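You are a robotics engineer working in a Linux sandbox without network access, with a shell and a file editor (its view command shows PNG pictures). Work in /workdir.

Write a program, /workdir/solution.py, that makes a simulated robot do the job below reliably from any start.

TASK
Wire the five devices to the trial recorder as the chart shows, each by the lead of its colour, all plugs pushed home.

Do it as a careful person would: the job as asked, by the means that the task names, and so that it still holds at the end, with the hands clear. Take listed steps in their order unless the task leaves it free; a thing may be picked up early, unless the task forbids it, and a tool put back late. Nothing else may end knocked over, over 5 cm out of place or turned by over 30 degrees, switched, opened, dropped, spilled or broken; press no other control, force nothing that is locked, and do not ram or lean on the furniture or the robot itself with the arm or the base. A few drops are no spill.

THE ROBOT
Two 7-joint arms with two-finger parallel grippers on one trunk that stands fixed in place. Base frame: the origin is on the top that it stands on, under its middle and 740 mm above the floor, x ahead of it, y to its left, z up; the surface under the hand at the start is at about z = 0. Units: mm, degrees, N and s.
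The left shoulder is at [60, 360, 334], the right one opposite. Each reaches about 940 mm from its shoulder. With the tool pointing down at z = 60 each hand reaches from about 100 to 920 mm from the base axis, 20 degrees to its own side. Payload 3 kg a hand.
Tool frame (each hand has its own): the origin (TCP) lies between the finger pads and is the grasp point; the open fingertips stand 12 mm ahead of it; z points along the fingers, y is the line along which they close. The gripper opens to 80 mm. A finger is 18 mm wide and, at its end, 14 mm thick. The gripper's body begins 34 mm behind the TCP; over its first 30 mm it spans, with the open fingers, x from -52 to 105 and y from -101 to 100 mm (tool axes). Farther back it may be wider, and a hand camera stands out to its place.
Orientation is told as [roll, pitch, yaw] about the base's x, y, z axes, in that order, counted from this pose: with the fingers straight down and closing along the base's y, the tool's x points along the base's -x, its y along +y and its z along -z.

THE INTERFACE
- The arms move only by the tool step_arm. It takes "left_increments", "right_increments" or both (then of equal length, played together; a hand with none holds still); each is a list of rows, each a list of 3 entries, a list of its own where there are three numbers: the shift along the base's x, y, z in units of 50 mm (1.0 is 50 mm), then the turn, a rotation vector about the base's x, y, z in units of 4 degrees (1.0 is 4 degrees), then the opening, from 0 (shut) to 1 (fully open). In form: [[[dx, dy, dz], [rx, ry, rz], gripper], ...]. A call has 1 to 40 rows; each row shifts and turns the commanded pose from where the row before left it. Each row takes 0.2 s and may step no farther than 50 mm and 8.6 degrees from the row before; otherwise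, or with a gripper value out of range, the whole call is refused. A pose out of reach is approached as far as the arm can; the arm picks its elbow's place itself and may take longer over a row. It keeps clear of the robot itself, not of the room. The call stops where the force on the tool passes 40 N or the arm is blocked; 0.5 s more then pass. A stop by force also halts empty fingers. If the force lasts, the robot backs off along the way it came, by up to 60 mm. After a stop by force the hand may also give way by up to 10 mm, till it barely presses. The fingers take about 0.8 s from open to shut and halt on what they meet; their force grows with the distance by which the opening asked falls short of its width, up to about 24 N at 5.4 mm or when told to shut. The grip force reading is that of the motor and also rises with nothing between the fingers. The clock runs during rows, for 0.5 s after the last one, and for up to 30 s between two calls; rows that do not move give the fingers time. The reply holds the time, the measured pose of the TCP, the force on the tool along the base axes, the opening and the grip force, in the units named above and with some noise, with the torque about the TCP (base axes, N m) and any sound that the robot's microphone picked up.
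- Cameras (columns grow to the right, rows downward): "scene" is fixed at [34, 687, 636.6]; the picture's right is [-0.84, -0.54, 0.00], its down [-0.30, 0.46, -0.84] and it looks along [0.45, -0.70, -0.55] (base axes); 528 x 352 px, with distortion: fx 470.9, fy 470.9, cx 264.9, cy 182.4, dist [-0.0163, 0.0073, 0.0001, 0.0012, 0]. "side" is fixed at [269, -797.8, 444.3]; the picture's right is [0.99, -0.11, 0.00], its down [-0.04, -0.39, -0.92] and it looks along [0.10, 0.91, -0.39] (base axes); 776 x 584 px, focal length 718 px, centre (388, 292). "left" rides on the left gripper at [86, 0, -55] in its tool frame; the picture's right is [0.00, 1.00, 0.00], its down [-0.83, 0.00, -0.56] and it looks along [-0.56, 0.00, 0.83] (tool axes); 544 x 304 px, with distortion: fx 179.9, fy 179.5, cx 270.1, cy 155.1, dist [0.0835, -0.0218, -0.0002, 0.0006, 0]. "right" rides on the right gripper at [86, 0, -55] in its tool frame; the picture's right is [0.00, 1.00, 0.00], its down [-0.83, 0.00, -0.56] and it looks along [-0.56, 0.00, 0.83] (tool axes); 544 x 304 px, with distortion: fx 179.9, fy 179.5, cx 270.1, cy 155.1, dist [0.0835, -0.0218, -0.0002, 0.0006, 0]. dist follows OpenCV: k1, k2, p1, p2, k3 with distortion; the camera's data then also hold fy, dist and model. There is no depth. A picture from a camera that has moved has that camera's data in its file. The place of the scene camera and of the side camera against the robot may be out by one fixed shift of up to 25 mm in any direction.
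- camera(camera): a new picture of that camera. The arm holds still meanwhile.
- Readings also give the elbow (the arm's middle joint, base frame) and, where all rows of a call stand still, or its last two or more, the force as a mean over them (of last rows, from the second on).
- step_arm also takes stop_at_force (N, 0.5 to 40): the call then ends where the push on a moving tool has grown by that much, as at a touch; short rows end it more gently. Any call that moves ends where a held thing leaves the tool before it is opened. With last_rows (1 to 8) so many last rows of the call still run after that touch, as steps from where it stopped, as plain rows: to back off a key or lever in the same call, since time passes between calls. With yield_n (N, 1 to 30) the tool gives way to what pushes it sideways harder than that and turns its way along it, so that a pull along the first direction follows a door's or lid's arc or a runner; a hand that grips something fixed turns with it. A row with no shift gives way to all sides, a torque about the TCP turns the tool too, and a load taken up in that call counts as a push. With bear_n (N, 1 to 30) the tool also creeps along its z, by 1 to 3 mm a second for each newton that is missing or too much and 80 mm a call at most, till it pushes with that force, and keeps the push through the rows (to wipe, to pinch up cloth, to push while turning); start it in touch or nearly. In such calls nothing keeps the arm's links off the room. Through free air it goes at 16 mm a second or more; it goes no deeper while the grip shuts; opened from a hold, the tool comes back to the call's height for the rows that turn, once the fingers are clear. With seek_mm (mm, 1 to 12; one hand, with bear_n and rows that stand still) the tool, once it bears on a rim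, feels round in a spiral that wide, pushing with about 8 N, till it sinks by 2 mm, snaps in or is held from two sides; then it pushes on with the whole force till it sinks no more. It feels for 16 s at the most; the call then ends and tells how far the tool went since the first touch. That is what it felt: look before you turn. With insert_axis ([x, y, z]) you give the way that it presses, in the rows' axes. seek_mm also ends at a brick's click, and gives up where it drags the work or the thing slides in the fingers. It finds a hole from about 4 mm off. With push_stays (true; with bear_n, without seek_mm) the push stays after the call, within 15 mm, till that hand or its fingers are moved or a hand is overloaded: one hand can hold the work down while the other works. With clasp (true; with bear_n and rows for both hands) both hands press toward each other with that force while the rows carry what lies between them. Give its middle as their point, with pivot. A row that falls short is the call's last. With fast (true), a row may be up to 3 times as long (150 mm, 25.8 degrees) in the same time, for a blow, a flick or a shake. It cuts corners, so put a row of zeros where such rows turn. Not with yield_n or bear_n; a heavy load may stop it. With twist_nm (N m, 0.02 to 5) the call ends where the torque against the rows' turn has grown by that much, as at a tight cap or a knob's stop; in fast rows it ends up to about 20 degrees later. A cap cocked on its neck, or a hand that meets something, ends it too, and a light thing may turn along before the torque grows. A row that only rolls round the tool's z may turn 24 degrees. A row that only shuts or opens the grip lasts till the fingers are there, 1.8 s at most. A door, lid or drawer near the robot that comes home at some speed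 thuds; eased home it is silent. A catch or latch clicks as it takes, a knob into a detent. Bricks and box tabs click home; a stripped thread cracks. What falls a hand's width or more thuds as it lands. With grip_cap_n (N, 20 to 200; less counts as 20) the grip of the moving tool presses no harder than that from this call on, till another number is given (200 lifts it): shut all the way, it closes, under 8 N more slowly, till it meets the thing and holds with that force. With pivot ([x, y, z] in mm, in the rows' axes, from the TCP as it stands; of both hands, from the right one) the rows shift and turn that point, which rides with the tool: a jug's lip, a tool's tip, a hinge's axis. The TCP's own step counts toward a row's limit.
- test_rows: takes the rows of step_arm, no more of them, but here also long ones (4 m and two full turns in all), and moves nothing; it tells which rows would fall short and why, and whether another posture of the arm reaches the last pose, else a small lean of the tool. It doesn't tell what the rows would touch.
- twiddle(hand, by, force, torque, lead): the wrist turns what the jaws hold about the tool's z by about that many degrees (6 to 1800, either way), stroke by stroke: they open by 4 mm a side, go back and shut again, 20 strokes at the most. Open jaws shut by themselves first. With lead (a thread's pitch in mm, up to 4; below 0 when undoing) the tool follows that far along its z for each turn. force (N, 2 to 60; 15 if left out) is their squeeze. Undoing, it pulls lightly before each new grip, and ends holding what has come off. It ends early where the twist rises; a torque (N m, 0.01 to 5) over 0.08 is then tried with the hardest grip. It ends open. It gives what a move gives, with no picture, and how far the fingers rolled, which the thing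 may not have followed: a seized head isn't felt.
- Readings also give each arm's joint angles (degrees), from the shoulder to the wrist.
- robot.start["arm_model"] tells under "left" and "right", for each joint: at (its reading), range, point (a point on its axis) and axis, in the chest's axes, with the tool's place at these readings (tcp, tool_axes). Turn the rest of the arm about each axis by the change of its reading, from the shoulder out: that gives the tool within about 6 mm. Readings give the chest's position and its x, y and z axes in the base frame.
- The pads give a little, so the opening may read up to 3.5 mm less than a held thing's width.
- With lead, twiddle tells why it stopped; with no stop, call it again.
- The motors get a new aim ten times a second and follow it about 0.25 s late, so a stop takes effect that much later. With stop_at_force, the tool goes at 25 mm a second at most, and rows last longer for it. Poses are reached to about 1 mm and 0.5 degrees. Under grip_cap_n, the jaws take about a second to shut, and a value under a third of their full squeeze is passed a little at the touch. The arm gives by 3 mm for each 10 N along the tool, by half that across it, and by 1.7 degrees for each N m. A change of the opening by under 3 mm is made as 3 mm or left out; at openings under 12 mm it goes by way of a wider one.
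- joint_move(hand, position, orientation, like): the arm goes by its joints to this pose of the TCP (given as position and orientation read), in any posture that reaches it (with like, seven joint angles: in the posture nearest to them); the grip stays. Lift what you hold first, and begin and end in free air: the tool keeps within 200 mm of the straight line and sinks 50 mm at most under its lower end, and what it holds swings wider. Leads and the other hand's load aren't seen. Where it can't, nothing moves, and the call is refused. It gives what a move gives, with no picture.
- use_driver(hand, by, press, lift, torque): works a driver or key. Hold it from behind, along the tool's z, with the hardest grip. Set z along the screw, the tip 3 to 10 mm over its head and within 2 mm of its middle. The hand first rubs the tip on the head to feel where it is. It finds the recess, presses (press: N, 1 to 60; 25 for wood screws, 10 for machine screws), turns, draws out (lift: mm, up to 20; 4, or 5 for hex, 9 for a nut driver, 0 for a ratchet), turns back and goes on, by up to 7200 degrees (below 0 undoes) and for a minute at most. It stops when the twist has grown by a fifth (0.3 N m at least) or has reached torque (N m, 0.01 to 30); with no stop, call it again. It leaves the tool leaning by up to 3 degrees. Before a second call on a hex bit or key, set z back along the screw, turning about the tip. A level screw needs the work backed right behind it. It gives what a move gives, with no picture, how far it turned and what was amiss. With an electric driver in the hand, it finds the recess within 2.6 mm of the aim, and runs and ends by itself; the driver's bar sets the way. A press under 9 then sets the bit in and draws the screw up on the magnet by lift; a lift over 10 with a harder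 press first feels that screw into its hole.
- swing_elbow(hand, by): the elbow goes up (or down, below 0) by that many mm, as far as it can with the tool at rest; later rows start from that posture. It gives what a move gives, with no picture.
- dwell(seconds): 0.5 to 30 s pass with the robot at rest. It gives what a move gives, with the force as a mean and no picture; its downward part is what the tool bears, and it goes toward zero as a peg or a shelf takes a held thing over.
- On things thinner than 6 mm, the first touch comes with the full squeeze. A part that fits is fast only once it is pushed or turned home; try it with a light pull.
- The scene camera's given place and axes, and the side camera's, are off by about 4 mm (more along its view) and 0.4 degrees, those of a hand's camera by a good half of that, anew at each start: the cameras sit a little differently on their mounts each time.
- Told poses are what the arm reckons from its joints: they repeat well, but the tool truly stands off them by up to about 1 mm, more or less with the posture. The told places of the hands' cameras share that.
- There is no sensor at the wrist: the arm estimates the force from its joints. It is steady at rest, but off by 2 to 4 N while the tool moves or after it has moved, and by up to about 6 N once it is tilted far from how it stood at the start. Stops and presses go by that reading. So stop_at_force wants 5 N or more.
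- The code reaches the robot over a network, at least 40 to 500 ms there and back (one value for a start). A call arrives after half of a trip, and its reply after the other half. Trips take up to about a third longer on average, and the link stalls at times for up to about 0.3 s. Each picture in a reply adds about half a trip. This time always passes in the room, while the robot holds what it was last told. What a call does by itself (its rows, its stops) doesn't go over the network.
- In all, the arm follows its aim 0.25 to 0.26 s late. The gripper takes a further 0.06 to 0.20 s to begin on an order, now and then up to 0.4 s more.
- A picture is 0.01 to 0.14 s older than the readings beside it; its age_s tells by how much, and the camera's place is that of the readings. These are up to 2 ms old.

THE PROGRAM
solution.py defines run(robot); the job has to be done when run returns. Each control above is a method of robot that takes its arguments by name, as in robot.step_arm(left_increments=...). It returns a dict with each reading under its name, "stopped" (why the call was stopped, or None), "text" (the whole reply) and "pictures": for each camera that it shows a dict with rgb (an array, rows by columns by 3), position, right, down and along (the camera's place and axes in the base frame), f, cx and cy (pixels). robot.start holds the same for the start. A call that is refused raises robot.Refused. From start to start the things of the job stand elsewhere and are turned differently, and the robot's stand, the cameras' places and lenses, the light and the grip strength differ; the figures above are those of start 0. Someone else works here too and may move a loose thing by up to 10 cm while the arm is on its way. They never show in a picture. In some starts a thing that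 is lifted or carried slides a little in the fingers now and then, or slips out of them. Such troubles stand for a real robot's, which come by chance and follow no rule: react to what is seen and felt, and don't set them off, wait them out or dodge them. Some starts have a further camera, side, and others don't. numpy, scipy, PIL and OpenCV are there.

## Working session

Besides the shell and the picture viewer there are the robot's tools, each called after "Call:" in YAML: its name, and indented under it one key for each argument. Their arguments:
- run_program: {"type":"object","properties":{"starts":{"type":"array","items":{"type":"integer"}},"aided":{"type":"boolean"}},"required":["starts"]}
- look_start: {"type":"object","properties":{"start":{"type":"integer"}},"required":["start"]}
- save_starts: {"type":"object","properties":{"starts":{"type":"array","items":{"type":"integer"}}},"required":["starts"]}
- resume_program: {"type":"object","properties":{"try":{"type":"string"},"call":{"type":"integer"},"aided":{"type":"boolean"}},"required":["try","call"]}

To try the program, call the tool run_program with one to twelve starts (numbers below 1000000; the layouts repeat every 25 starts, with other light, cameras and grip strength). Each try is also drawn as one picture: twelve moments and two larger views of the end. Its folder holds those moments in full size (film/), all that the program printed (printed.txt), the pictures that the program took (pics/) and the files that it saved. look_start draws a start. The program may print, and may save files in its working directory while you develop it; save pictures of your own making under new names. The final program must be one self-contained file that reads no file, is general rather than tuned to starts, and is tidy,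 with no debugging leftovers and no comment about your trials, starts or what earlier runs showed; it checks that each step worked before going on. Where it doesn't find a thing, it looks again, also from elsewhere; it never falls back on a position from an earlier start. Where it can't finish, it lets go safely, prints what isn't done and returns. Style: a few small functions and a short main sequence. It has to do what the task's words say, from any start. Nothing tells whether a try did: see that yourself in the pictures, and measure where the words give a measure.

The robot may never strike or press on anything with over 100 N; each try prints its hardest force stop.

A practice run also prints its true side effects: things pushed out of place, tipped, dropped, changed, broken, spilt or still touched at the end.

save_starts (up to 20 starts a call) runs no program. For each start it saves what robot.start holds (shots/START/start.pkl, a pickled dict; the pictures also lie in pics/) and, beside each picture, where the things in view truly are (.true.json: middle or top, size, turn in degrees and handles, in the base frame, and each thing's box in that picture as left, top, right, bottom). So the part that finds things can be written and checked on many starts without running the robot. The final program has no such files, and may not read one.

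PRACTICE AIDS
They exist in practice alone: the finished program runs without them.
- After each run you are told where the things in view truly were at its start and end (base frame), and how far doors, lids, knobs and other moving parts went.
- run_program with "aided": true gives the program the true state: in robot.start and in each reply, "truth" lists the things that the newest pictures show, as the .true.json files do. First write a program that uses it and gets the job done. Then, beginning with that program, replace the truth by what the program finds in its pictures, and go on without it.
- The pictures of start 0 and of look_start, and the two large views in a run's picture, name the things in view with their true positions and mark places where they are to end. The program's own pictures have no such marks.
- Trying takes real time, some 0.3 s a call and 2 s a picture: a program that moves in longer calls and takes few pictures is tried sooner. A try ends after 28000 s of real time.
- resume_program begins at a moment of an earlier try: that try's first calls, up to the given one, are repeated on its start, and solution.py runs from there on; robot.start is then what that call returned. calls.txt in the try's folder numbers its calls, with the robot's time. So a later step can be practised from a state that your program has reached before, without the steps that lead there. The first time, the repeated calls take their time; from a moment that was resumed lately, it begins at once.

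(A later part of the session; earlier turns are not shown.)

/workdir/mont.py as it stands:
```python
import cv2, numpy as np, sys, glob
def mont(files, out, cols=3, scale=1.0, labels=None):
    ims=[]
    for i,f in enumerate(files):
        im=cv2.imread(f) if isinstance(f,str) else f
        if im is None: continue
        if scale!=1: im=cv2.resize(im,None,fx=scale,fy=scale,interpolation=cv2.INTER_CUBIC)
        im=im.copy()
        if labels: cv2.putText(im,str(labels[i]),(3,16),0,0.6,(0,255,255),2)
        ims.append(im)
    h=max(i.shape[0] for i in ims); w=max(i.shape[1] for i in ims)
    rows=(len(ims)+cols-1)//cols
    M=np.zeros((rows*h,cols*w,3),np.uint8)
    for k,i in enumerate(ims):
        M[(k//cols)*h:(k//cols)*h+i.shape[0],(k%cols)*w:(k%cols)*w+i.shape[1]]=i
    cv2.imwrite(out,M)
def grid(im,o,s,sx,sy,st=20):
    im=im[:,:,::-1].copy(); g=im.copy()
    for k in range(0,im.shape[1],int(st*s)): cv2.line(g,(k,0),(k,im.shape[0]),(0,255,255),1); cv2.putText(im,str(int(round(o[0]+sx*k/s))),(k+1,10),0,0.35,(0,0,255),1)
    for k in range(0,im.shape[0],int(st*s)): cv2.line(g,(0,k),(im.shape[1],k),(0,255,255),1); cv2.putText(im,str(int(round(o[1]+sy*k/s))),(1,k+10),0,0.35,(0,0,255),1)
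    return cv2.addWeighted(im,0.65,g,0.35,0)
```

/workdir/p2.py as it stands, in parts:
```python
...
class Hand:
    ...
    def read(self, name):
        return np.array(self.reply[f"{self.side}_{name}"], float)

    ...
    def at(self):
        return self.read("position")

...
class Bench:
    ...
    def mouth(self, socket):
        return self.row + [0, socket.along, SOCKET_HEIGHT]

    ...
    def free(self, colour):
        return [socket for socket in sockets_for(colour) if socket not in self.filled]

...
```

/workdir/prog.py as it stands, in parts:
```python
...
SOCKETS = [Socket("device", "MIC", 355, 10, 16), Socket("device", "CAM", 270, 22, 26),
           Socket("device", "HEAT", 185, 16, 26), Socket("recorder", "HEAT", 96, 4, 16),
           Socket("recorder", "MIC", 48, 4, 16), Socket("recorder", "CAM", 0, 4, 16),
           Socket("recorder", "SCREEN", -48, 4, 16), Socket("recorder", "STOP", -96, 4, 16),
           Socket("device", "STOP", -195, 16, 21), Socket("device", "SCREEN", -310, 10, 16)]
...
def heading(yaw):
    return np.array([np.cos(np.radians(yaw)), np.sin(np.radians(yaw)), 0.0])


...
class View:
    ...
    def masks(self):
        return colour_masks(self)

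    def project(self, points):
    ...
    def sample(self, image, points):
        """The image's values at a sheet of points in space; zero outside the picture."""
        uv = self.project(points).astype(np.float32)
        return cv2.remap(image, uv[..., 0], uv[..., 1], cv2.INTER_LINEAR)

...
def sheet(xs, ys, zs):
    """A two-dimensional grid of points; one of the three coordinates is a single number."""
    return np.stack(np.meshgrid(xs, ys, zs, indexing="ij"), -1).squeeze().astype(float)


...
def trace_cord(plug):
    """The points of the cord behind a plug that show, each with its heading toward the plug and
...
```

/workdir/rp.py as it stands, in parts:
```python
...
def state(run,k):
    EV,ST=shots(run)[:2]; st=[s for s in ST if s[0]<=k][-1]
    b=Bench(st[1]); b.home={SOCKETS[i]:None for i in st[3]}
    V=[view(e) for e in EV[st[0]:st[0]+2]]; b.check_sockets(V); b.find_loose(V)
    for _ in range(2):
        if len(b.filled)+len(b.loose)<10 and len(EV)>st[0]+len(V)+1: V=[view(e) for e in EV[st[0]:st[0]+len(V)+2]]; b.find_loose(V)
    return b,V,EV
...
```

```bash
cd /workdir && ls runs | tail -30 && python sm.py '048_*' | head -220
```

```text
039_start105
039_start106
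039_start111
039_start113
039_start114
039_start116
039_start118
039_start120
039_start124
039_start98
040_start116
041_start116
042_start118
043_start116
044_start106
045_start118
046_start118
047_start118
048_start131
048_start136
048_start138
048_start139
048_start141
048_start143
048_start147
048_start149
048_start156
048_start168
048_start181
048_start193
== runs/048_start131
p8 h0/0 l ora (431,12) y-23 s0 l10 h16 c0 ~aside w16.3 !force(440,88,20) lay(442,88)
  ok: devCAM recCAM devHEAT recHEAT p23:red(318,-210)>(414,-192) recSCREEN devSTOP
p32 h6/6 r bla (440,-174) y-36 s0 l6 h104 c261 ~devSCREEN back102 w2.6 NOTAKE
p35 h6/6 r bla (410,-122) y-8 s-28 l10 h16 c600 devSCREEN w20.5 !force(439,-287,89) NOTIN !force(440,-287,89) lay(422,-88)
  ok: devSCREEN*
p41 h7/7 l gre (321,35) y-5 s0 l6 h64 c30 ~recMIC w2.9 lay(322,4)
p44 h6/7 PrCAM
  ok: devMIC recMIC
p52 h9/9 l red (501,-349) y-47 s0 l6 h124 c272 ~recSTOP back127 NOTAKE
p54 h9/9 l red (497,-354) y-41 s0 l6 h194 c88 ~recSTOP back130 w2.8 !force(292,-281,16) !force(289,-277,36) NOTAKE
p56 h9/9 r red (455,-328) y-47 s0 l6 h74 c139 ~recSTOP back101 !force(415,-285,18) NOTAKE
p59 h9/9 r red (448,-329) y-48 s0 l6 h84 c193 ~recSTOP back103 w3.1 !force(402,-273,16) NOTAKE
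p62 h8/9 PdSCR
p64 h9/9 r red (443,-332) y-50 s28 l10 h16 c787 recSTOP POP w13.9 ok
  ok: devSCREEN
p70 h10/10 PdMIC PdCAM PdHEA PrHEA PrMIC PrCAM PrSCR PrSTO PdSTO PdSCR
p72 h10/10
== runs/048_start136
  ok: p8:red(436,-249)>(422,-296) recSCREEN devSCREEN p17:ora(411,113)>(374,112)
p20 h2/2 r red (459,-210) y-13 s0 l10 h21 c0 recSTOP back29 w13.6 ok
  ok: devSTOP p26:blu(454,350)>(430,444) p29:ora(427,68)>(422,64) recMIC devMIC* devHEAT recHEAT recCAM
p47 h9/9 l blu (431,360) y62 s0 l6 h94 c227 ~devCAM back70 w3.0 !force(395,287,15) NOTAKE
p50 h9/9 l blu (437,353) y59 s-25 l6 h64 c255 ~devCAM w3.0 !force(380,275,17) lay(430,276)
  ok: devCAM
p56 h10/10 PdMIC PdCAM PdHEA PrHEA PrMIC PrCAM PrSCR PrSTO PdSTO PdSCR
p58 h10/10
== runs/048_start138
  ok: p8:blu(370,141)>(302,108) recMIC devMIC devHEAT recHEAT devCAM
p26 h5/5 r blu (318,95) y-21 s0 l10 h26 c0 recCAM back20 w16.1 ok
  ok: p29:bla(381,-216)>(422,-160) recSTOP devSTOP devSCREEN recSCREEN
p44 h10/10 PdMIC PdCAM PdHEA PrHEA PrMIC PrCAM PrSCR PrSTO PdSTO PdSCR
p46 h10/10
== runs/048_start139
  ok: p8:blu(425,295)>(434,240) p11:blu(400,336)>(422,392) p14:blu(434,243)>(442,252) recMIC devMIC
p23 h2/2 r bla (380,-88) y26 s0 l6 h64 c34 ~aside back26 w2.9 lay(358,16)
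  ok: devHEAT recHEAT p32:bla(432,-129)>(422,-60) p35:bla(430,-60)>(422,-20) recSTOP devSTOP devSCREEN recSCREEN recCAM
p53 h9/9 l blu (431,308) y61 s0 l6 h94 c238 ~devCAM back69 w3.2 !force(392,234,16) NOTAKE
p56 h9/9 l blu (437,300) y57 s-25 l6 h64 c242 ~devCAM w3.2 lay(422,220)
  ok: devCAM*
p62 h10/10 PdMIC PdCAM PdHEA PrHEA PrMIC PrCAM PrSCR PrSTO PdSTO PdSCR
p64 h10/10
== runs/048_start141
p8 h0/0 r bla (483,-199) y-25 s0 l6 h64 c0 ~aside w2.4 lay(422,-160)
  ok: recSTOP devSTOP p17:gre(410,70)>(314,116) devHEAT recHEAT recSCREEN devSCREEN recCAM
p35 h7/7 l blu (418,203) y39 s0 l22 h26 c0 devCAM w16.1 NOSNAP
p38 h7/8 SNAP PdCAM
p40 h8/8 r gre (323,102) y-4 s0 l6 h74 c0 ~recMIC back91 w2.6 NOTAKE
  ok: devMIC recMIC
p49 h10/10 PdMIC PdCAM PdHEA PrHEA PrMIC PrCAM PrSCR PrSTO PdSTO PdSCR
p51 h10/10
== runs/048_start143
  ok: p8:red(400,-258)>(454,-236) recSCREEN devSCREEN p17:gre(402,201)>(410,220) p20:gre(400,152)>(410,148) devHEAT recHEAT recCAM p32:blu(445,310)>(422,304)~ devCAM recMIC
p41 h7/7 r gre (413,220) y18 s0 l6 h84 c109 ~devMIC back96 w2.9 NOTAKE
  ok: devMIC devSTOP
p50 h9/9 r red (460,-311) y-29 s0 l6 h164 c178 ~recSTOP back130 w3.2 !force(357,-205,18) NOTAKE
p52 h9/9 r red (451,-309) y-38 s12 l10 h26 c603 recSTOP back53 w13.9 POP ok POP
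  ok: devSCREEN
p58 h9/9 l bla (461,-29) y44 s0 l6 h134 c0 ~recSCREEN back130 w3.2 NOTAKE
p60 h9/9 r bla (357,-93) y76 s-28 l10 h16 c0 recSCREEN w20.3 NOTIN !force(347,-55,124) lay(358,-56)
p63 h9/9 r bla (381,-41) y17 s0 l10 h16 c0 recSCREEN w22.4 NOTAKE
p66 h9/9 r bla (380,-41) y20 s0 l10 h16 c0 recSCREEN w22.8 NOTAKE
p69 h9/9 r bla (380,-41) y22 s0 l10 h16 c0 recSCREEN w22.8 NOTAKE
p72 h9/9 r bla (380,-40) y22 s0 l10 h16 c0 recSCREEN w22.8 NOTAKE
p75 h9/9 r bla (380,-40) y22 s0 l10 h16 c0 recSCREEN w23.0 NOTAKE
p78 h9/9 r bla (380,-40) y24 s0 l10 h16 c0 recSCREEN w23.0 NOTAKE
p81 h9/9 r bla (380,-40) y23 s0 l10 h16 c0 recSCREEN w23.0 NOTAKE
p84 h9/9 r bla (381,-41) y23 s0 l10 h16 c0 recSCREEN w23.0 NOTAKE
p87 h9/9 r bla (380,-41) y23 s0 l6 h104 c0 ~recSCREEN back105 w2.9 !force(293,-173,18) NOTAKE NORISE(304.7,-173.4,145.9)
p90 h9/9 r bla (348,-37) y78 s-28 l10 h16 c13 recSCREEN w22.2 NOTAKE
p93 h9/9 r bla (352,-39) y60 s0 l10 h16 c0 recSCREEN w22.8 NOTAKE
p96 h9/9 r bla (353,-39) y61 s0 l10 h16 c0 recSCREEN w22.8 NOTAKE
p99 h9/9 r bla (354,-38) y60 s0 l10 h16 c0 recSCREEN w22.8 NOTAKE
p102 h9/9 r bla (354,-38) y60 s0 l10 h16 c0 recSCREEN w23.0 NOTAKE
p105 h9/9 l bla (355,-38) y61 s-12 l10 h16 c0 recSCREEN w23.0 NOTAKE
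p108 h9/9 l bla (355,-39) y57 s0 l10 h16 c0 recSCREEN w23.0 NOTAKE
p111 h9/9 l bla (356,-38) y59 s-25 l6 h94 c0 ~recSCREEN back85 w2.7 NOTAKE
p114 h9/9 views6 found9 PdMIC PdCAM PdHEA PrHEA PrMIC PrCAM PrSTO PdSTO PdSCR
p120 h9/9 views6 found9
== runs/048_start147
  ok: p8:blu(474,324)>(422,220) recMIC devMIC devHEAT recHEAT p23:red(403,-255)>(422,-344) recSCREEN devSCREEN recSTOP devSTOP
p38 h8/8 l blu (457,369) y18 s0 l6 h64 c26 ~devCAM back52 w2.8 lay(422,436)
p41 h8/8 l blu (421,437) y17 s0 l22 h26 c0 devCAM NOTAKE
p44 h8/8 l blu (421,437) y16 s0 l22 h26 c0 devCAM NOTAKE
p47 h8/8 l blu (421,437) y16 s0 l6 h54 c0 ~devCAM w2.4 lay(422,468)
p50 h8/8 l blu (420,472) y26 s0 l22 h26 c1 devCAM NOTAKE
p53 h8/8 l blu (420,472) y26 s0 l22 h26 c2 devCAM NOTAKE
p56 h8/8 l blu (420,471) y26 s0 l22 h26 c0 devCAM NOTAKE
p59 h8/8 l blu (422,224) y-41 s0 l10 h26 c0 recCAM back28 w16.0 ok
  ok: p62:blu(420,296)>(434,252)~* devCAM
p68 h10/10 PdMIC PdCAM PdHEA PrHEA PrMIC PrCAM PrSCR PrSTO PdSTO PdSCR
p70 h10/10
== runs/048_start149
  ok: p8:red(321,-204)>(266,-188) recSCREEN devSCREEN p17:gre(394,162)>(410,148) devHEAT recHEAT recCAM devCAM recMIC
p35 h7/7 l gre (399,223) y33 s0 l6 h134 c14 ~devMIC back100 w2.9 NOTAKE
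  ok: devMIC recSTOP devSTOP
p46 h10/10 PdMIC PdCAM PdHEA PrHEA PrMIC PrCAM PrSCR PrSTO PdSTO PdSCR
p48 h10/10
== runs/048_start156
  ok: p8:ora(429,12)>(438,88) devCAM recCAM devHEAT
p20 h3/3 views4 found10 r ora (412,-30) y-27 s0 l10 h16 c0 recHEAT w16.5 ok
p25 h4/4 views4 found10 r bla (362,-105) y24 s0 l10 h16 c0 recSCREEN w20.4 ok
p30 h5/5 views4 found10 l red (343,-197) y-77 s0 l10 h16 c0 ~aside w13.9 lay(414,-204)
p35 h5/5 views4 found10 r bla (489,-148) y-1 s0 l6 h54 c0 ~devSCREEN back46 w3.1 lay(422,-136)
  ok: devSCREEN
p43 h6/6 views4 found10 r red (388,-261) y-49 s0 l10 h16 c600 recSTOP w13.9 POP NOSNAP
p48 h5/6 PrSTO
p50 h6/6 views4 found10 r bla (507,-201) y-85 s0 l6 h144 c0 ~aside back70 w0.0 NOTAKE
p54 h6/6 views4 found10 l red (308,-221) y-115 s0 l16 h21 c0 devSTOP w13.8 ok
p59 h7/7 views4 found10 AIMFAIL r gre (313,55) yaw-13 hold54
p66 h7/7 views4 found10 AIMFAIL r gre (313,55) yaw-14 hold54
p73 h7/7 views4 found10 l gre (313,57) y-14 s0 l6 h74 c0 ~devMIC back83 w3.1 NOTAKE
  ok: recMIC devMIC
p84 h9/9 r bla (502,-201) y-56 s0 l6 h194 c172 ~devSCREEN back130 w0.0 NOTAKE
p86 h9/9 r bla (503,-201) y-58 s0 l6 h194 c117 ~devSCREEN back129 !force(405,-72,17) w0.0 NOTAKE
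p88 h9/9 PdMIC PdCAM PdHEA PrHEA PrMIC PrCAM PrSCR SNAP PrSTO PdSTO
p90 h9/9
== runs/048_start168
  ok: p8:red(399,-258)>(454,-236) recSCREEN devSCREEN p17:gre(402,201)>(410,220) p20:gre(400,153)>(414,148) devHEAT recHEAT recCAM p32:blu(445,311)>(422,308)~ devCAM recMIC
p41 h7/7 r gre (414,221) y18 s0 l6 h84 c86 ~devMIC back97 w3.1 NOTAKE
  ok: devMIC devSTOP
p50 h9/9 r red (449,-308) y-35 s12 l10 h21 c604 recSTOP back50 w13.9 POP ok
p53 h9/9 PdMIC PdCAM PdHEA PrHEA PrMIC PrCAM PrSCR PrSTO PdSTO
p55 h9/9 AIMFAIL r bla (491,-259) yaw36 hold16
p58 h9/9 r bla (490,-261) y14 s0 l27 h26 c52 devSCREEN NOTAKE
p61 h9/9 AIMFAIL r bla (491,-258) yaw31 hold16
p64 h9/9 AIMFAIL r bla (491,-258) yaw36 hold16
p67 h9/9 AIMFAIL r bla (491,-258) yaw36 hold16
p72 h9/9 AIMFAIL r bla (491,-259) yaw33 hold16
p75 h9/9 AIMFAIL r bla (491,-259) yaw33 hold16
p80 h9/9 AIMFAIL r bla (491,-259) yaw32 hold16
p83 h9/9 AIMFAIL r bla (492,-259) yaw31 hold16
p86 h9/9 AIMFAIL r bla (492,-259) yaw34 hold16
p91 h9/9
== runs/048_start181
  ok: p8:ora(429,13)>(438,92) devCAM recCAM devHEAT
p20 h3/3 views6 found9 l ora (410,-31) y-26 s0 l10 h16 c0 recHEAT w16.3 ok
p27 h4/4 l red (316,-210) y-10 s0 l10 h11 c106 ~aside w13.8 !force(421,-204,16) lay(418,-204)
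  ok: recSCREEN
p33 h5/5 r bla (446,-159) y-10 s0 l10 h16 c0 devSCREEN back10 w20.2 ok
p36 h6/6 r red (415,-253) y-31 s0 l10 h16 c265 recSTOP w13.8 NOSNAP
  ok: devSTOP
p42 h7/7 r red (497,-87) y35 s-25 l6 h64 c0 ~recSTOP back58 w2.6 lay(422,-116)
p46 h7/7 l red (373,-84) y97 s0 l6 h124 c0 ~recSTOP back130 w2.6 NOTAKE POP !force(354,-22,163) NORISE(354.1,-22.2,163.9) !force(351,-24,173)
p48 h4/6 PrCAM PdSTO
p50 h6/6 r red (385,-62) y53 s0 l10 h16 c419 recSTOP back43 w13.8 NOTIN lay(402,-92)
p54 h6/6 r red (395,-88) y-167 s180 l6 h54 c10 ~recSTOP w5.1 lay(430,-80)
p58 h5/6 PdSTO
p60 h6/6 r red (372,-63) y74 s0 l10 h21 c193 recSTOP back46 w13.8 NOTIN !force(371,-4,19) lay(378,-4)
p63 h6/6 r red (380,-4) y36 s0 l10 h16 c0 recSTOP back17 w13.8 ok
p66 h6/7 PdSTO
p68 h7/7 r bla (481,-199) y10 s0 l6 h54 c456 ~devSCREEN back53 w0.0 NOTAKE
p71 h7/7 r bla (481,-223) y-9 s0 l6 h54 c138 ~devSCREEN back55 w2.9 lay(418,-252)
p74 h6/7 views6 found10 PrSCR
p80 h7/7 views6 found10 r bla (394,-272) y-52 s0 l10 h16 c0 devSCREEN w11.5 w0.0 TIP lay(386,-304)
p88 h7/7 views6 found10 r bla (390,-297) y-69 s0 l10 h16 c0 devSCREEN w11.5 TIP lay(394,-364)
p96 h7/7 views6 found10 r bla (379,-319) y-71 s0 l10 h16 c0 devSCREEN w11.5 w0.0 TIP lay(374,-260)
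p104 h7/7 views4 found10 r bla (376,-273) y-76 s0 l10 h16 c0 devSCREEN w11.5 TIP lay(374,-220)
p110 h7/7 views4 found10 r bla (379,-252) y-71 s0 l16 h26 c0 devSCREEN w11.5 TIP lay(374,-196)
p116 h7/7 views4 found10 r bla (376,-232) y-75 s0 l10 h16 c0 devSCREEN w11.5 TIP lay(390,-328)
p122 h7/7 views6 found10 r bla (378,-304) y-73 s0 l10 h16 c0 devSCREEN w11.5 TIP lay(410,-372)
p130 h7/7 views6 found10 r bla (377,-312) y-70 s0 l10 h16 c0 devSCREEN w11.5 TIP lay(390,-400)
p138 h7/7 views6 found10 r bla (375,-330) y-68 s0 l10 h16 c0 devSCREEN w11.5 w0.0 TIP lay(382,-284)
p146 h7/7 views6 found10 r bla (362,-285) y-77 s0 l10 h16 c0 devSCREEN w11.5 w0.0 TIP lay(390,-340)
p154 h7/7 views6 found10 r bla (375,-330) y-72 s0 l10 h16 c0 devSCREEN w11.5 TIP lay(386,-424)
p162 h7/7 r bla (376,-405) y-78 s0 l10 h16 c0 devSCREEN w21.1 NOTAKE
p165 h7/7 r bla (376,-405) y-77 s0 l10 h16 c0 devSCREEN w11.5 TIP lay(378,-460)
p169 h7/7 r bla (371,-417) y-82 s0 l10 h16 c0 devSCREEN w22.7 NOTAKE
p172 h7/7 r bla (371,-416) y-82 s0 l10 h16 c0 devSCREEN w22.4 NOTAKE
p175 h7/7 AIMFAIL l gre (313,56) yaw-15 hold64
p180 h7/7 r bla (370,-417) y-82 s0 l10 h16 c0 devSCREEN w22.7 NOTAKE
p183 h7/7 l gre (319,38) y-3 s0 l6 h64 c2 ~recMIC w2.6 lay(322,4)
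  ok: devMIC recMIC
p192 h9/9 r bla (363,-414) y-86 s0 l6 h54 c0 ~devSCREEN w2.9 lay(434,-376)
p195 h9/9 r bla (422,-405) y-41 s0 l10 h21 c0 devSCREEN w11.5 TIP lay(426,-324)
p199 h9/9 r bla (402,-372) y-81 s0 l10 h16 c0 devSCREEN w11.5 TIP lay(414,-416)
p203 h9/9 r bla (368,-409) y-77 s0 l6 h54 c0 ~devSCREEN w2.6 POP lay(410,-468)
p206 h8/8 r bla (400,-477) y-28 s0 l10 h16 c0 devSCREEN w11.5 !force(387,-445,32) w0.0 TIP lay(374,-468)
p210 h8/8 r bla (371,-471) y-39 s0 l10 h16 c0 devSCREEN w11.5 w0.0 TIP lay(374,-468)
p214 h8/8 r bla (369,-472) y-42 s0 l10 h16 c0 devSCREEN w11.5 w0.0 TIP lay(426,-468)
p218 h8/8 r bla (402,-475) y-46 s0 l10 h16 c0 devSCREEN w11.5 w0.0 TIP lay(382,-432)
p222 h8/8 PdMIC PdCAM PdHEA PrHEA PrMIC PrCAM !force(451,-93,41) !force(464,-97,41) w8.6 POP THUD !force(431,-95,67) lay(422,-164) PULLOUT PrSTOFALSE PdSTO
p224 h7/7 AIMFAIL r red (449,-146) yaw17 hold16
p229 h7/7 AIMFAIL r red (448,-146) yaw16 hold16
p234 h7/7 AIMFAIL r red (448,-145) yaw17 hold16
p239 h7/7 AIMFAIL r red (449,-146) yaw16 hold16
p244 h7/7 r red (454,-145) y20 s0 l10 h16 c0 recSTOP back37 w14.1 NOTIN lay(402,-168)
  ok: p249:bla(418,-109)>(418,-60) recSTOP
p255 h8/9 PrSCR
p257 h8/8 r bla (394,-401) y-57 s0 l10 h16 c0 devSCREEN w11.5 TIP lay(434,-436)
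p261 h8/8 r bla (384,-436) y-59 s0 l10 h16 c0 devSCREEN w11.5 TIP lay(370,-468)
p265 h8/8 r bla (372,-451) y-71 s0 l10 h16 c0 devSCREEN w11.5 w0.0 TIP lay(378,-396)
p269 h8/8 r bla (378,-408) y-64 s0 l10 h16 c0 devSCREEN w11.5 w0.0 TIP lay(406,-468)
p273 h8/8 r bla (379,-450) y-69 s0 l10 h16 c0 devSCREEN w11.5 TIP lay(342,-468)
p277 h8/8 r bla (343,-443) y-74 s0 l10 h16 c0 devSCREEN NOTAKE
p280 h8/8 r bla (343,-443) y-73 s0 l10 h16 c0 devSCREEN NOTAKE
p283 h8/8 r bla (344,-443) y-73 s0 l10 h16 c0 devSCREEN NOTAKE
p286 h8/8 r bla (344,-443) y-74 s0 l10 h16 c0 devSCREEN NOTAKE
p289 h8/8 r bla (343,-441) y-73 s0 l6 h54 c0 ~devSCREEN w2.6 lay(430,-404)
p292 h8/8 r bla (428,-410) y-16 s0 l10 h16 c0 devSCREEN w11.5 TIP lay(418,-292)
p296 h8/8 r bla (419,-300) y2 s0 l10 h16 c0 devSCREEN w11.5 TIP lay(378,-236)
p300 h8/8 r bla (376,-242) y11 s0 l10 h16 c0 devSCREEN w11.5 TIP lay(346,-168)
p304 h8/8 r bla (344,-178) y16 s0 l10 h16 c0 devSCREEN w11.5 TIP lay(342,-120)
p308 h8/8 r bla (313,-163) y-7 s0 l10 h16 c0 devSCREEN w11.5 TIP lay(318,-136)
p312 h8/8 r bla (312,-143) y-4 s0 l10 h16 c0 devSCREEN w11.5 TIP lay(342,-80)
p316 h8/8 r bla (297,-111) y-29 s0 l10 h16 c0 devSCREEN w11.5 w0.0 TIP lay(294,-100)
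p320 h8/8 r bla (288,-104) y-26 s0 l10 h16 c0 devSCREEN w11.5 TIP lay(354,-140)
p324 h8/8 r bla (346,-146) y-5 s0 l10 h16 c0 devSCREEN w11.5 !force(339,-196,17) TIP lay(342,-196)
p328 h8/8 l bla (340,-203) y-4 s0 l16 h16 c0 devSCREEN w11.5 TIP lay(318,-168)
p332 h8/8 l bla (315,-177) y-4 s0 l16 h16 c0 devSCREEN w11.5 TIP lay(310,-68)
p336 h8/8 r bla (281,-88) y-29 s0 l10 h16 c0 devSCREEN w11.5 w0.0 TIP lay(358,-68)
p340 h8/8 r bla (252,-94) y-57 s12 l10 h16 c0 devSCREEN w11.5 w0.0 TIP lay(246,-80)
p344 h8/8 r bla (235,-88) y-51 s0 l10 h16 c0 devSCREEN w11.5 w0.0 TIP lay(278,-128)
p348 h8/8 l bla (237,-141) y-53 s0 l16 h16 c0 devSCREEN w11.5 w0.0 TIP lay(250,-108)
p352 h8/8 r bla (242,-113) y-51 s0 l10 h16 c13 devSCREEN w11.5 w0.0 TIP lay(278,-68)
p356 h8/8 r bla (192,-67) y116 s0 l10 h16 c0 devSCREEN w11.5 w0.0 TIP lay(190,-68) NORISE(174.3,-90.3,173.6)
p360 h8/8 views6 found9 r bla (501,-75) y75 s0 l6 h164 c0 ~recSCREEN back130 w0.0 NOTAKE
p366 h8/8 views6 found9
== runs/048_start193
  ok: p8:red(399,-257)>(454,-236) recSCREEN
```

```bash
cd /workdir && python top.py 2 048_start143:8,11,14,17 048_start156:8,25,30,35,40,43 && cat rp.py dv.py mkres.sh callat.py
```

```text
# replay a survey offline:  python rp.py 012_start0 pic
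from prog import *
import prog,sys,time
from dv import shots
from mont import mont
class R: start={}
hands=[Hand(R,'left'),Hand(R,'right')]
def view(e): 
    pic,at,axes=e[2]; return View(pic,at+axes@e[3],CAMERA_AXES@axes.T)
def state(run,k):
    EV,ST=shots(run)[:2]; st=[s for s in ST if s[0]<=k][-1]
    b=Bench(st[1]); b.home={SOCKETS[i]:None for i in st[3]}
    V=[view(e) for e in EV[st[0]:st[0]+2]]; b.check_sockets(V); b.find_loose(V)
    for _ in range(2):
        if len(b.filled)+len(b.loose)<10 and len(EV)>st[0]+len(V)+1: V=[view(e) for e in EV[st[0]:st[0]+len(V)+2]]; b.find_loose(V)
    return b,V,EV
def g_(g): return g and "%s %s (%.0f,%.0f) yaw%.0f skew%d lean%d hold%d op%.0f cost%.0f -> %s" % (g.hand.side, g.plug.colour, *g.plug.at[:2], g.plug.yaw, g.skew, g.lean, g.hold, g.opening, g.cost, ("" if g.direct else "~")+(g.socket.unit[:3] + g.socket.label if g.socket else 'aside')+' back%d'%np.linalg.norm(g.back))
def one(b,p):
    w=list(grasps(b,p,hands)); return cheapest([best_grasp(b,w,s) for s in b.free(p.colour)]) if w else None
def draw(v,b,gs,plugs,spots=(),S=3):
    im=cv2.resize(v.rgb[:,:,::-1],None,fx=S,fy=S,interpolation=cv2.INTER_CUBIC)
    P=lambda p:((v.project(p)+.5)*S).astype(np.int32)
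    for p in plugs:
        for s in solids(*p[:3])[:2]: cv2.polylines(im,[cv2.convexHull(P(s))],True,(0,255,255),1)
        for at,y,_ in trace_cord(p): cv2.circle(im,tuple(map(int,P(at))),2,(255,255,255),-1)
    for g in gs:
        if g:
            for sg in (1,-1):
                q=np.array([[-9,g.opening/2*sg,12],[9,g.opening/2*sg,12],[9,(g.opening/2+14)*sg,12],[-9,(g.opening/2+14)*sg,12]])@g.pose.axes.T+g.pose.at
                cv2.polylines(im,[P(q)],True,(255,0,255),2)
    for s in spots: cv2.drawMarker(im,tuple(map(int,P(s))),(0,0,0),0,14,2)
    return im[:235*S,92*S:452*S][::-1,::-1]
def cmap(b,y):
    im=np.full((*TABLE.shape[:2],3),255.)
    for c,col in dict(green=(0,200,0),blue=(255,0,0),orange=(0,160,255),red=(0,0,255),black=(0,0,0)).items():
        m=b.cords[c][...,None]; im=im*(1-m)+m*np.array(col)
    j=int(np.clip((y+560)/2,135,425)); return cv2.resize(im[10:186,j-135:j+135][::-1,::-1].astype(np.uint8),None,fx=4,fy=4,interpolation=0)
if __name__=='__main__':
    ims=[]
    for a in sys.argv[1:]:
        run,k=a.split(':'); k=int(k); b,V,EV=state(run,k); t=time.time()
        if EV[k][2][1][2]<200:
            v=view(EV[k]); c=EV[k][2][1]; p=min(b.loose,key=lambda p:np.linalg.norm((p.at-c)[:2])); p=fit_plug(v,b.visible(v),p.colour,p.at); b.loose=b.others(p)+[p]; b.map_cords(V+[v]); g=one(b,p)
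            print(a,p.fit,g_(g)); ims.append(draw(v,b,[g],[p])); ims.append(cmap(b,p.at[1])); continue
        gs=[one(b,p) for p in b.loose]; print('  CHOICE',g_(choose(b,hands)),b.order)
        print(a,'%.1fs'%(time.time()-t),'home',{s.unit[0]+s.label:o for s,o in b.home.items()})
        for g in gs: print('   ',g_(g))
        v=view(EV[k]); ims.append(draw(v,b,gs,b.loose,[free_spot(b,hands,g) for g in [choose(b,hands)] if g and not g.direct])); ims.append(cmap(b,v.at[1]))
    mont(ims,'v/a.png',4 if len(ims)>6 else 2,0.45 if len(ims)>6 else 0.7)
import sys,pickle,glob,cv2,numpy as np
from mont import mont
def run_dir(k): return sorted(glob.glob('runs/'+k+'*' if '_' not in k else 'runs/'+k))[-1]
def shots(k): return pickle.load(open(run_dir(k)+'/dev.pkl','rb'))
if __name__=='__main__':
    EV,ST=shots(sys.argv[1])[:2]; sel=eval(sys.argv[2]); sc=float(sys.argv[3]) if len(sys.argv)>3 else 1.5; cols=int(sys.argv[4]) if len(sys.argv)>4 else 3
    mont([EV[i][2][0]['rgb'][:235,92:452][::-1,::-1,::-1] for i in sel],'v/a.png',cols,sc,list(sel))
#!/bin/bash
# mkres.sh RUN CYCLES [extra.py]
cd /workdir; ./mk.sh; cat res.py >> solution.py; echo "CYC = $2" >> solution.py
python - $1 >> solution.py <<'PY'
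import sys; from dv import shots
EV,ST=shots(sys.argv[1])[:2]; C={e[1]:e[3].tolist() for e in EV}
print("def look_for_row(hands):\n    for h in hands: h.camera = np.array(%r[h.side])\n    return np.array(%r)"%(C,ST[0][1].tolist()))
PY
[ -n "$3" ] && cat $3 >> solution.py; true
import sys,re
from dv import run_dir
for a in sys.argv[1:]:
    run,k=a.split(':'); d=run_dir(run); C=[l.split() for l in open(d+'/calls.txt') if l.split()[-1]=='camera']
    print(a,'resume at call',int(C[int(k)][0])-1,C[int(k)][1])
```

View /workdir/v/a.png

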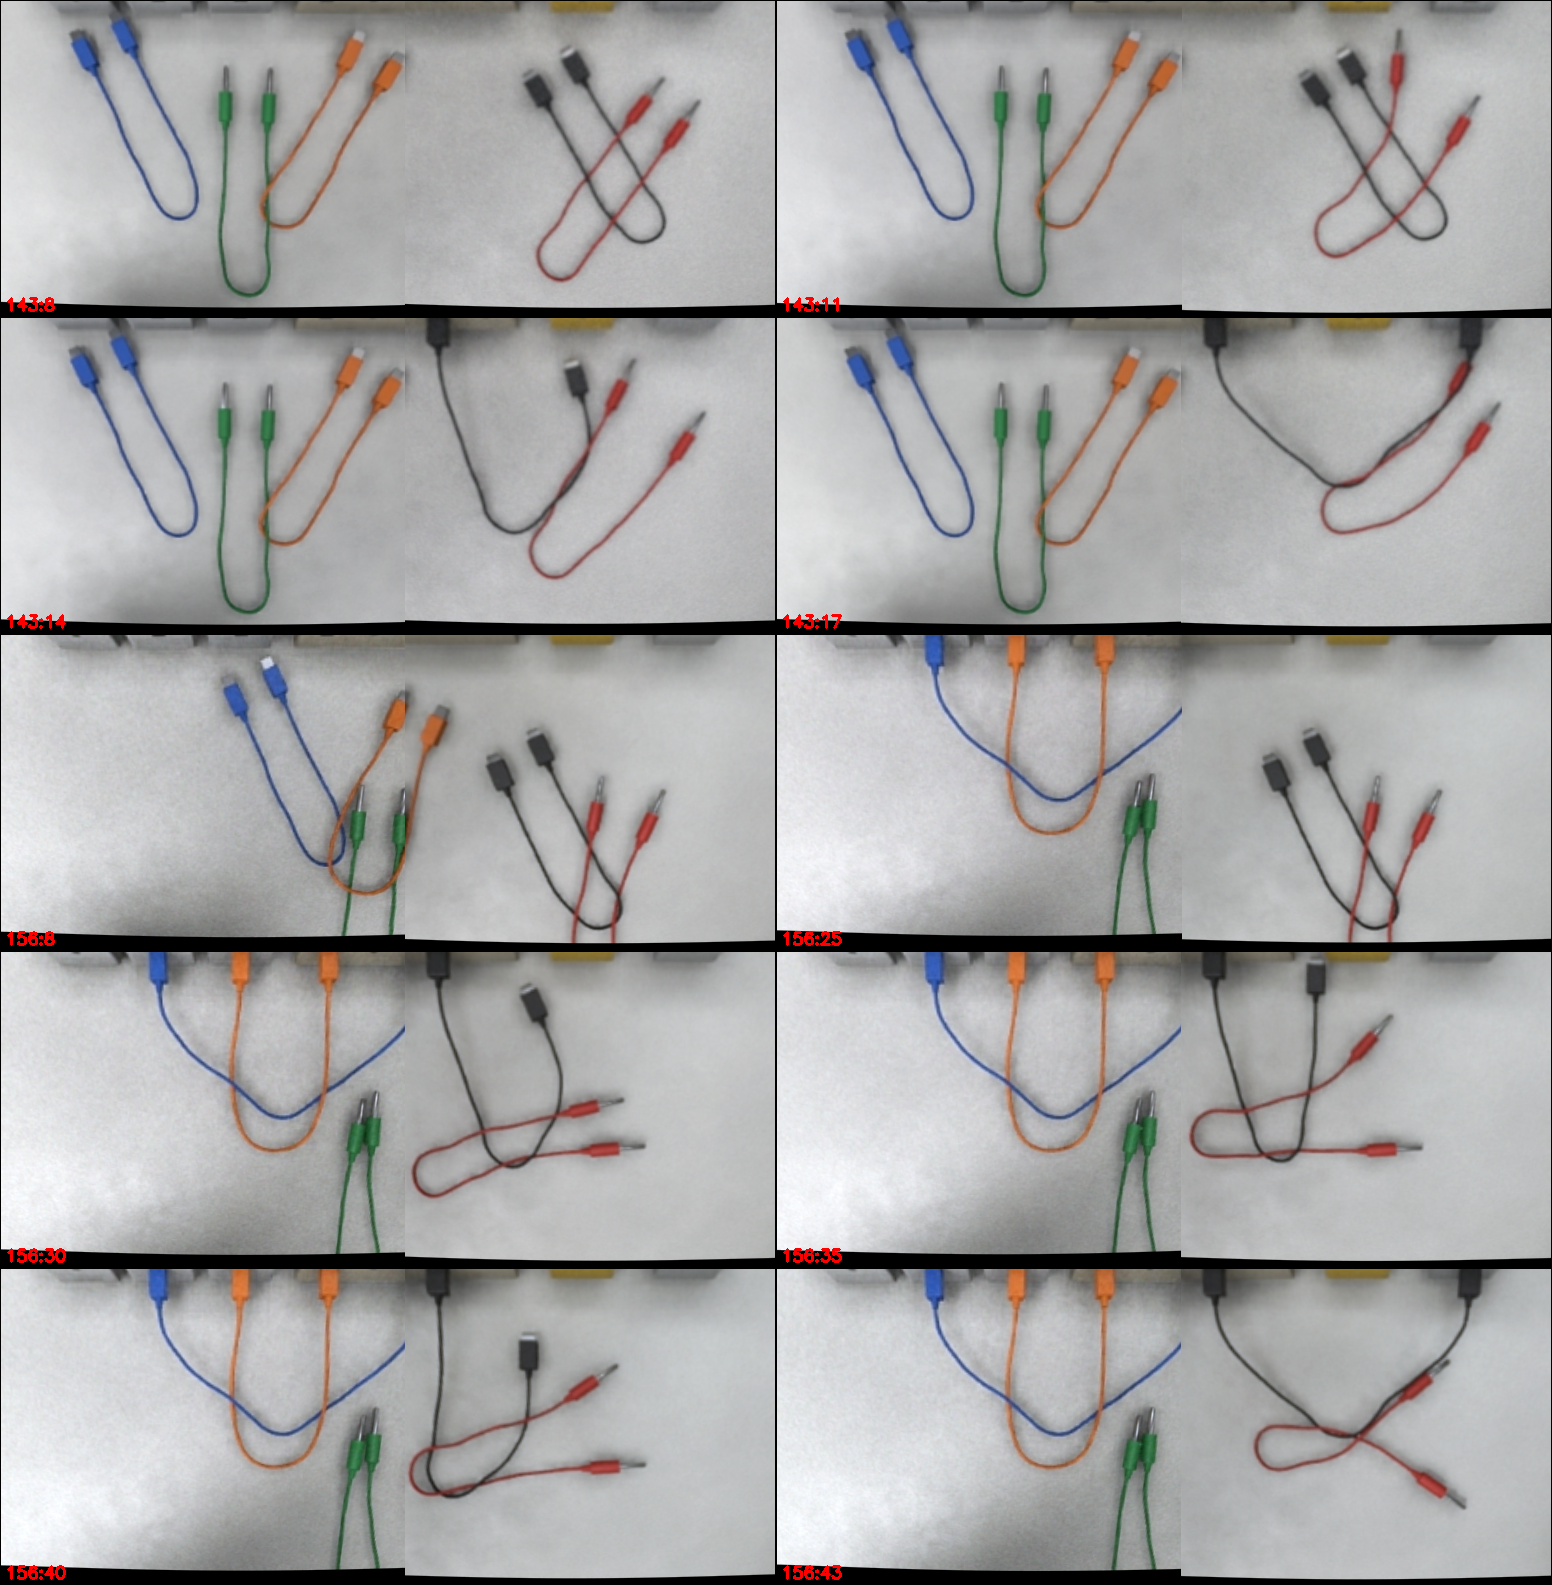

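```bash
cd /workdir && cat > ou.py <<'EOF'
from rp import *
from scipy.spatial.distance import cdist
import glob,pickle
def line(plug):
    pts=np.array([plug.at-26*heading(plug.yaw)]+[a for a,_,_ in trace_cord(plug)])
    return np.concatenate([np.linspace(a,b,int(np.linalg.norm(a-b))+2) for a,b in zip(pts,pts[1:])]+[pts[-1:]])
def crossing(p,q):
    a,b=line(p),line(q); d=cdist(a[:,:2],b[:,:2])
    if d.min()>2: return None
    i,j=np.unravel_index(d.argmin(),d.shape); X=(a[i]+b[j])/2
    v=min((p.view,q.view),key=lambda v:abs(v.at[1]-X[1]))
    r=[]
    for pl,l in ((p,a),(q,b)):
        m=v.sample(v.masks[pl.colour],l[None])[0]
        near=np.linalg.norm(l-X,axis=1)<6
        r.append((m[near].min(),np.median(m)))
    return X,v,r,i,j
if __name__=='__main__':
    ims=[]
    for a in sys.argv[1:]:
        run,k=a.split(':'); b,V,EV=state(run,int(k))
        for p,q in combinations(b.loose,2):
            if p.colour==q.colour: continue
            c=crossing(p,q)
            if not c: continue
            X,v,r,i,j=c
            G=sheet(np.arange(X[0]+22,X[0]-22,-.3),np.arange(X[1]+22,X[1]-22,-.3),3)
            uv=v.project(G).astype(np.float32); im=np.ascontiguousarray(cv2.remap(v.rgb,uv[...,0],uv[...,1],cv2.INTER_CUBIC)[...,::-1])[:146,:146].copy()
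            cv2.putText(im,'%s %.2f/%.2f'%(p.colour[:3],*r[0]),(2,12),0,.42,(0,0,0),1); cv2.putText(im,'%s %.2f/%.2f'%(q.colour[:3],*r[1]),(2,26),0,.42,(0,0,0),1)
            cv2.putText(im,'%s %d %d'%(a.split('start')[1],i,j),(2,142),0,.42,(0,0,255),1)
            ims.append(im)
    n=10
    while len(ims)%n: ims.append(0*ims[0])
    cv2.imwrite('v/a.png',np.vstack([np.hstack(ims[i:i+n]) for i in range(0,len(ims),n)])); print(len(ims))
EOF
time python ou.py 048_start143:8 048_start143:14 048_start168:8 048_start168:14 048_start156:8 048_start156:30 048_start156:40 048_start181:8 048_start181:33 048_start131:8 048_start131:29 048_start136:8 048_start138:8 048_start139:8 048_start141:8 048_start147:8 048_start149:8
```

```text
50
real	0m31.120s
user	0m30.347s
sys	0m1.400s
```

View /workdir/v/a.png

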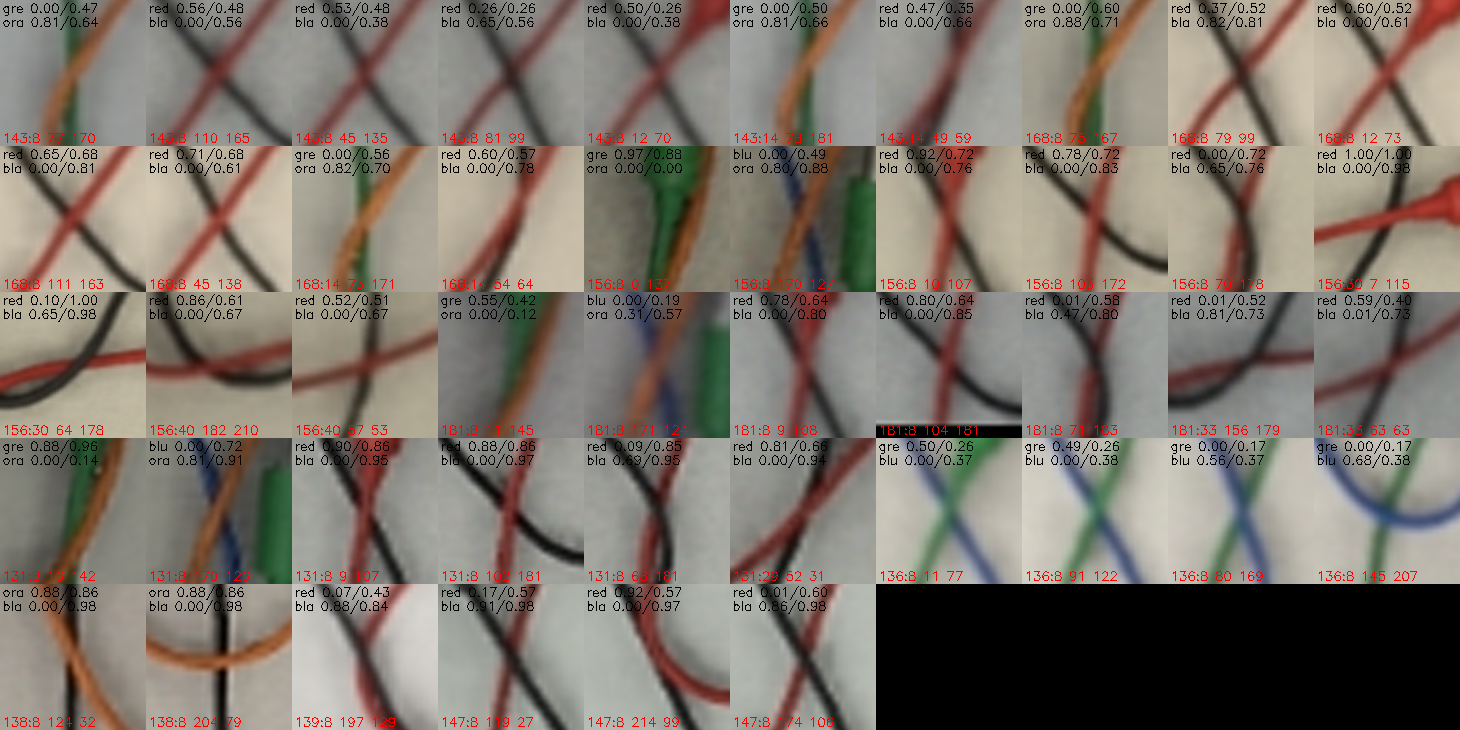

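```bash
cd /workdir && nproc && cat > ou2.py <<'EOF'
from ou import *
import re,multiprocessing as mp
from dv import run_dir
def job(run):
    cv2.setNumThreads(1)
    out=[]; k=None; L=open('runs/'+run+'/dev.txt').read().split('\n')
    items=[]
    for l in L:
        m=re.match(r'SURVEY pic(\d+)',l)
        if m: k=int(m[1])
        m=re.match(r' plan (\w+) (\w+) \(([-\d.]+),([-\d.]+)\).*-> (\S+)',l)
        if m and not m[5].startswith('~') and k<46: items.append((k,m[2],float(m[3]),float(m[4]),m[5]))
    for k,c,x,y,s in items:
        try: b,V,EV=state(run,k)
        except Exception as e: continue
        ps=[p for p in b.loose if p.colour==c and np.hypot(p.at[0]-x,p.at[1]-y)<15]
        if not ps: continue
        p=ps[0]; sock=[t for t in SOCKETS if t.unit[:3]+t.label==s][0]
        for q in b.loose:
            if q.colour!=c and (r:=crossing(q,p)) and r[2][0][0]>r[2][1][0]+.15:
                out.append('%s L%d p%d %s(%.0f,%.0f)->%s dy%.0f last%d | rider %s(%.0f,%.0f) i%d j%d %.2f %.2f'%(run,int(run.split('start')[1])%25,k,c,x,y,s,b.mouth(sock)[1]-y,len(b.free(c))==1,q.colour,*q.at[:2],r[3],r[4],r[2][0][0],r[2][1][0]))
    return out
if __name__=='__main__':
    runs=[d[5:] for d in sorted(glob.glob('runs/028_*')+glob.glob('runs/030_*')+glob.glob('runs/039_*')+glob.glob('runs/048_*'))]
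    with mp.Pool(int(sys.argv[1])) as P: R=sum(P.map(job,runs,1),[])
    print('\n'.join(sorted(R,key=lambda s:int(s.split()[1][1:])))); print(sorted({int(r.split('start')[1])%25 for r in runs}))
EOF
OMP_NUM_THREADS=1 OPENBLAS_NUM_THREADS=1 timeout 570 python ou2.py $(nproc)
```

```text
2
039_start100 L0 p27 green(343,157)->devMIC dy198 last1 | rider orange(397,-15) i172 j86 0.98 0.00
028_start56 L6 p28 black(362,-106)->recSCREEN dy57 last0 | rider red(304,-271) i123 j202 0.98 0.00
028_start56 L6 p28 black(362,-106)->recSCREEN dy57 last0 | rider red(405,-191) i153 j105 0.72 0.00
039_start106 L6 p35 black(415,-160)->devSCREEN dy-149 last1 | rider red(418,-190) i53 j33 1.00 0.00
048_start131 L6 p26 black(362,-107)->recSCREEN dy58 last0 | rider red(303,-273) i124 j191 0.99 0.00
048_start131 L6 p26 black(362,-107)->recSCREEN dy58 last0 | rider red(410,-193) i149 j93 0.72 0.00
048_start156 L6 p40 black(423,-137)->devSCREEN dy-174 last1 | rider red(299,-220) i182 j210 0.86 0.00
048_start156 L6 p40 black(423,-137)->devSCREEN dy-174 last1 | rider red(387,-198) i57 j53 0.52 0.00
048_start181 L6 p30 black(361,-107)->recSCREEN dy59 last0 | rider red(303,-274) i128 j181 0.94 0.00
048_start181 L6 p30 black(361,-107)->recSCREEN dy59 last0 | rider red(415,-205) i158 j89 0.63 0.00
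048_start181 L6 p33 black(447,-160)->devSCREEN dy-150 last1 | rider red(419,-205) i63 j63 0.59 0.01
030_start83 L8 p26 green(330,97)->recMIC dy-48 last0 | rider orange(426,186) i175 j42 0.88 0.00
030_start83 L8 p29 green(396,135)->devMIC dy220 last1 | rider blue(319,236) i137 j169 0.52 0.00
030_start83 L8 p29 green(396,135)->devMIC dy220 last1 | rider orange(433,185) i63 j15 0.81 0.00
030_start83 L8 p41 blue(366,327)->recCAM dy-327 last0 | rider orange(445,25) i146 j208 0.56 0.00
030_start83 L8 p41 blue(366,327)->recCAM dy-327 last0 | rider orange(440,331) i88 j58 0.65 0.00
030_start84 L9 p20 orange(454,116)->devHEAT dy69 last0 | rider green(327,116) i52 j186 0.66 0.00
030_start85 L10 p20 black(352,-172)->devSCREEN dy-138 last1 | rider orange(388,-46) i115 j110 0.74 0.00
028_start61 L11 p14 black(365,-61)->devSCREEN dy-199 last1 | rider orange(410,112) i130 j172 0.53 0.33
028_start61 L11 p14 black(365,-61)->devSCREEN dy-199 last1 | rider orange(426,66) i149 j110 0.48 0.16
039_start111 L11 p14 black(378,-90)->devSCREEN dy-170 last1 | rider orange(410,113) i108 j179 0.47 0.30
039_start111 L11 p14 black(378,-90)->devSCREEN dy-170 last1 | rider orange(426,67) i110 j120 0.50 0.24
048_start136 L11 p14 black(364,-63)->devSCREEN dy-198 last1 | rider orange(411,113) i135 j180 0.30 0.11
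028_start64 L14 p38 red(453,-284)->recSTOP dy188 last0 | rider black(398,-136) i135 j185 0.73 0.17
039_start114 L14 p35 red(449,-281)->recSTOP dy184 last0 | rider black(414,-228) i45 j103 0.60 0.00
028_start68 L18 p11 black(420,-149)->recSCREEN dy101 last0 | rider red(374,-304) i109 j167 0.77 0.00
039_start118 L18 p11 black(420,-148)->recSCREEN dy100 last0 | rider red(377,-306) i107 j163 0.77 0.00
039_start118 L18 p14 black(453,-194)->devSCREEN dy-116 last1 | rider red(442,-230) i46 j47 0.63 0.00
039_start118 L18 p17 black(424,-163)->devSCREEN dy-147 last1 | rider red(406,-207) i66 j64 0.56 0.00
048_start143 L18 p11 black(421,-149)->recSCREEN dy101 last0 | rider red(375,-306) i112 j167 0.61 0.00
048_start143 L18 p14 black(450,-190)->devSCREEN dy-120 last1 | rider red(435,-234) i49 j59 0.47 0.00
048_start168 L18 p11 black(420,-149)->recSCREEN dy101 last0 | rider red(376,-305) i110 j166 0.76 0.00
048_start168 L18 p14 black(448,-190)->devSCREEN dy-120 last1 | rider red(432,-234) i54 j64 0.60 0.00
048_start193 L18 p11 black(422,-150)->recSCREEN dy101 last0 | rider red(378,-309) i107 j168 0.84 0.00
048_start193 L18 p14 black(458,-193)->devSCREEN dy-117 last1 | rider red(439,-230) i44 j57 0.76 0.00
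030_start95 L20 p11 black(451,-94)->devSCREEN dy-217 last0 | rider orange(367,-1) i59 j191 0.90 0.00
[0, 1, 2, 3, 4, 5, 6, 7, 8, 9, 10, 11, 12, 13, 14, 15, 16, 17, 18, 19, 20, 21, 22, 23, 24]
```

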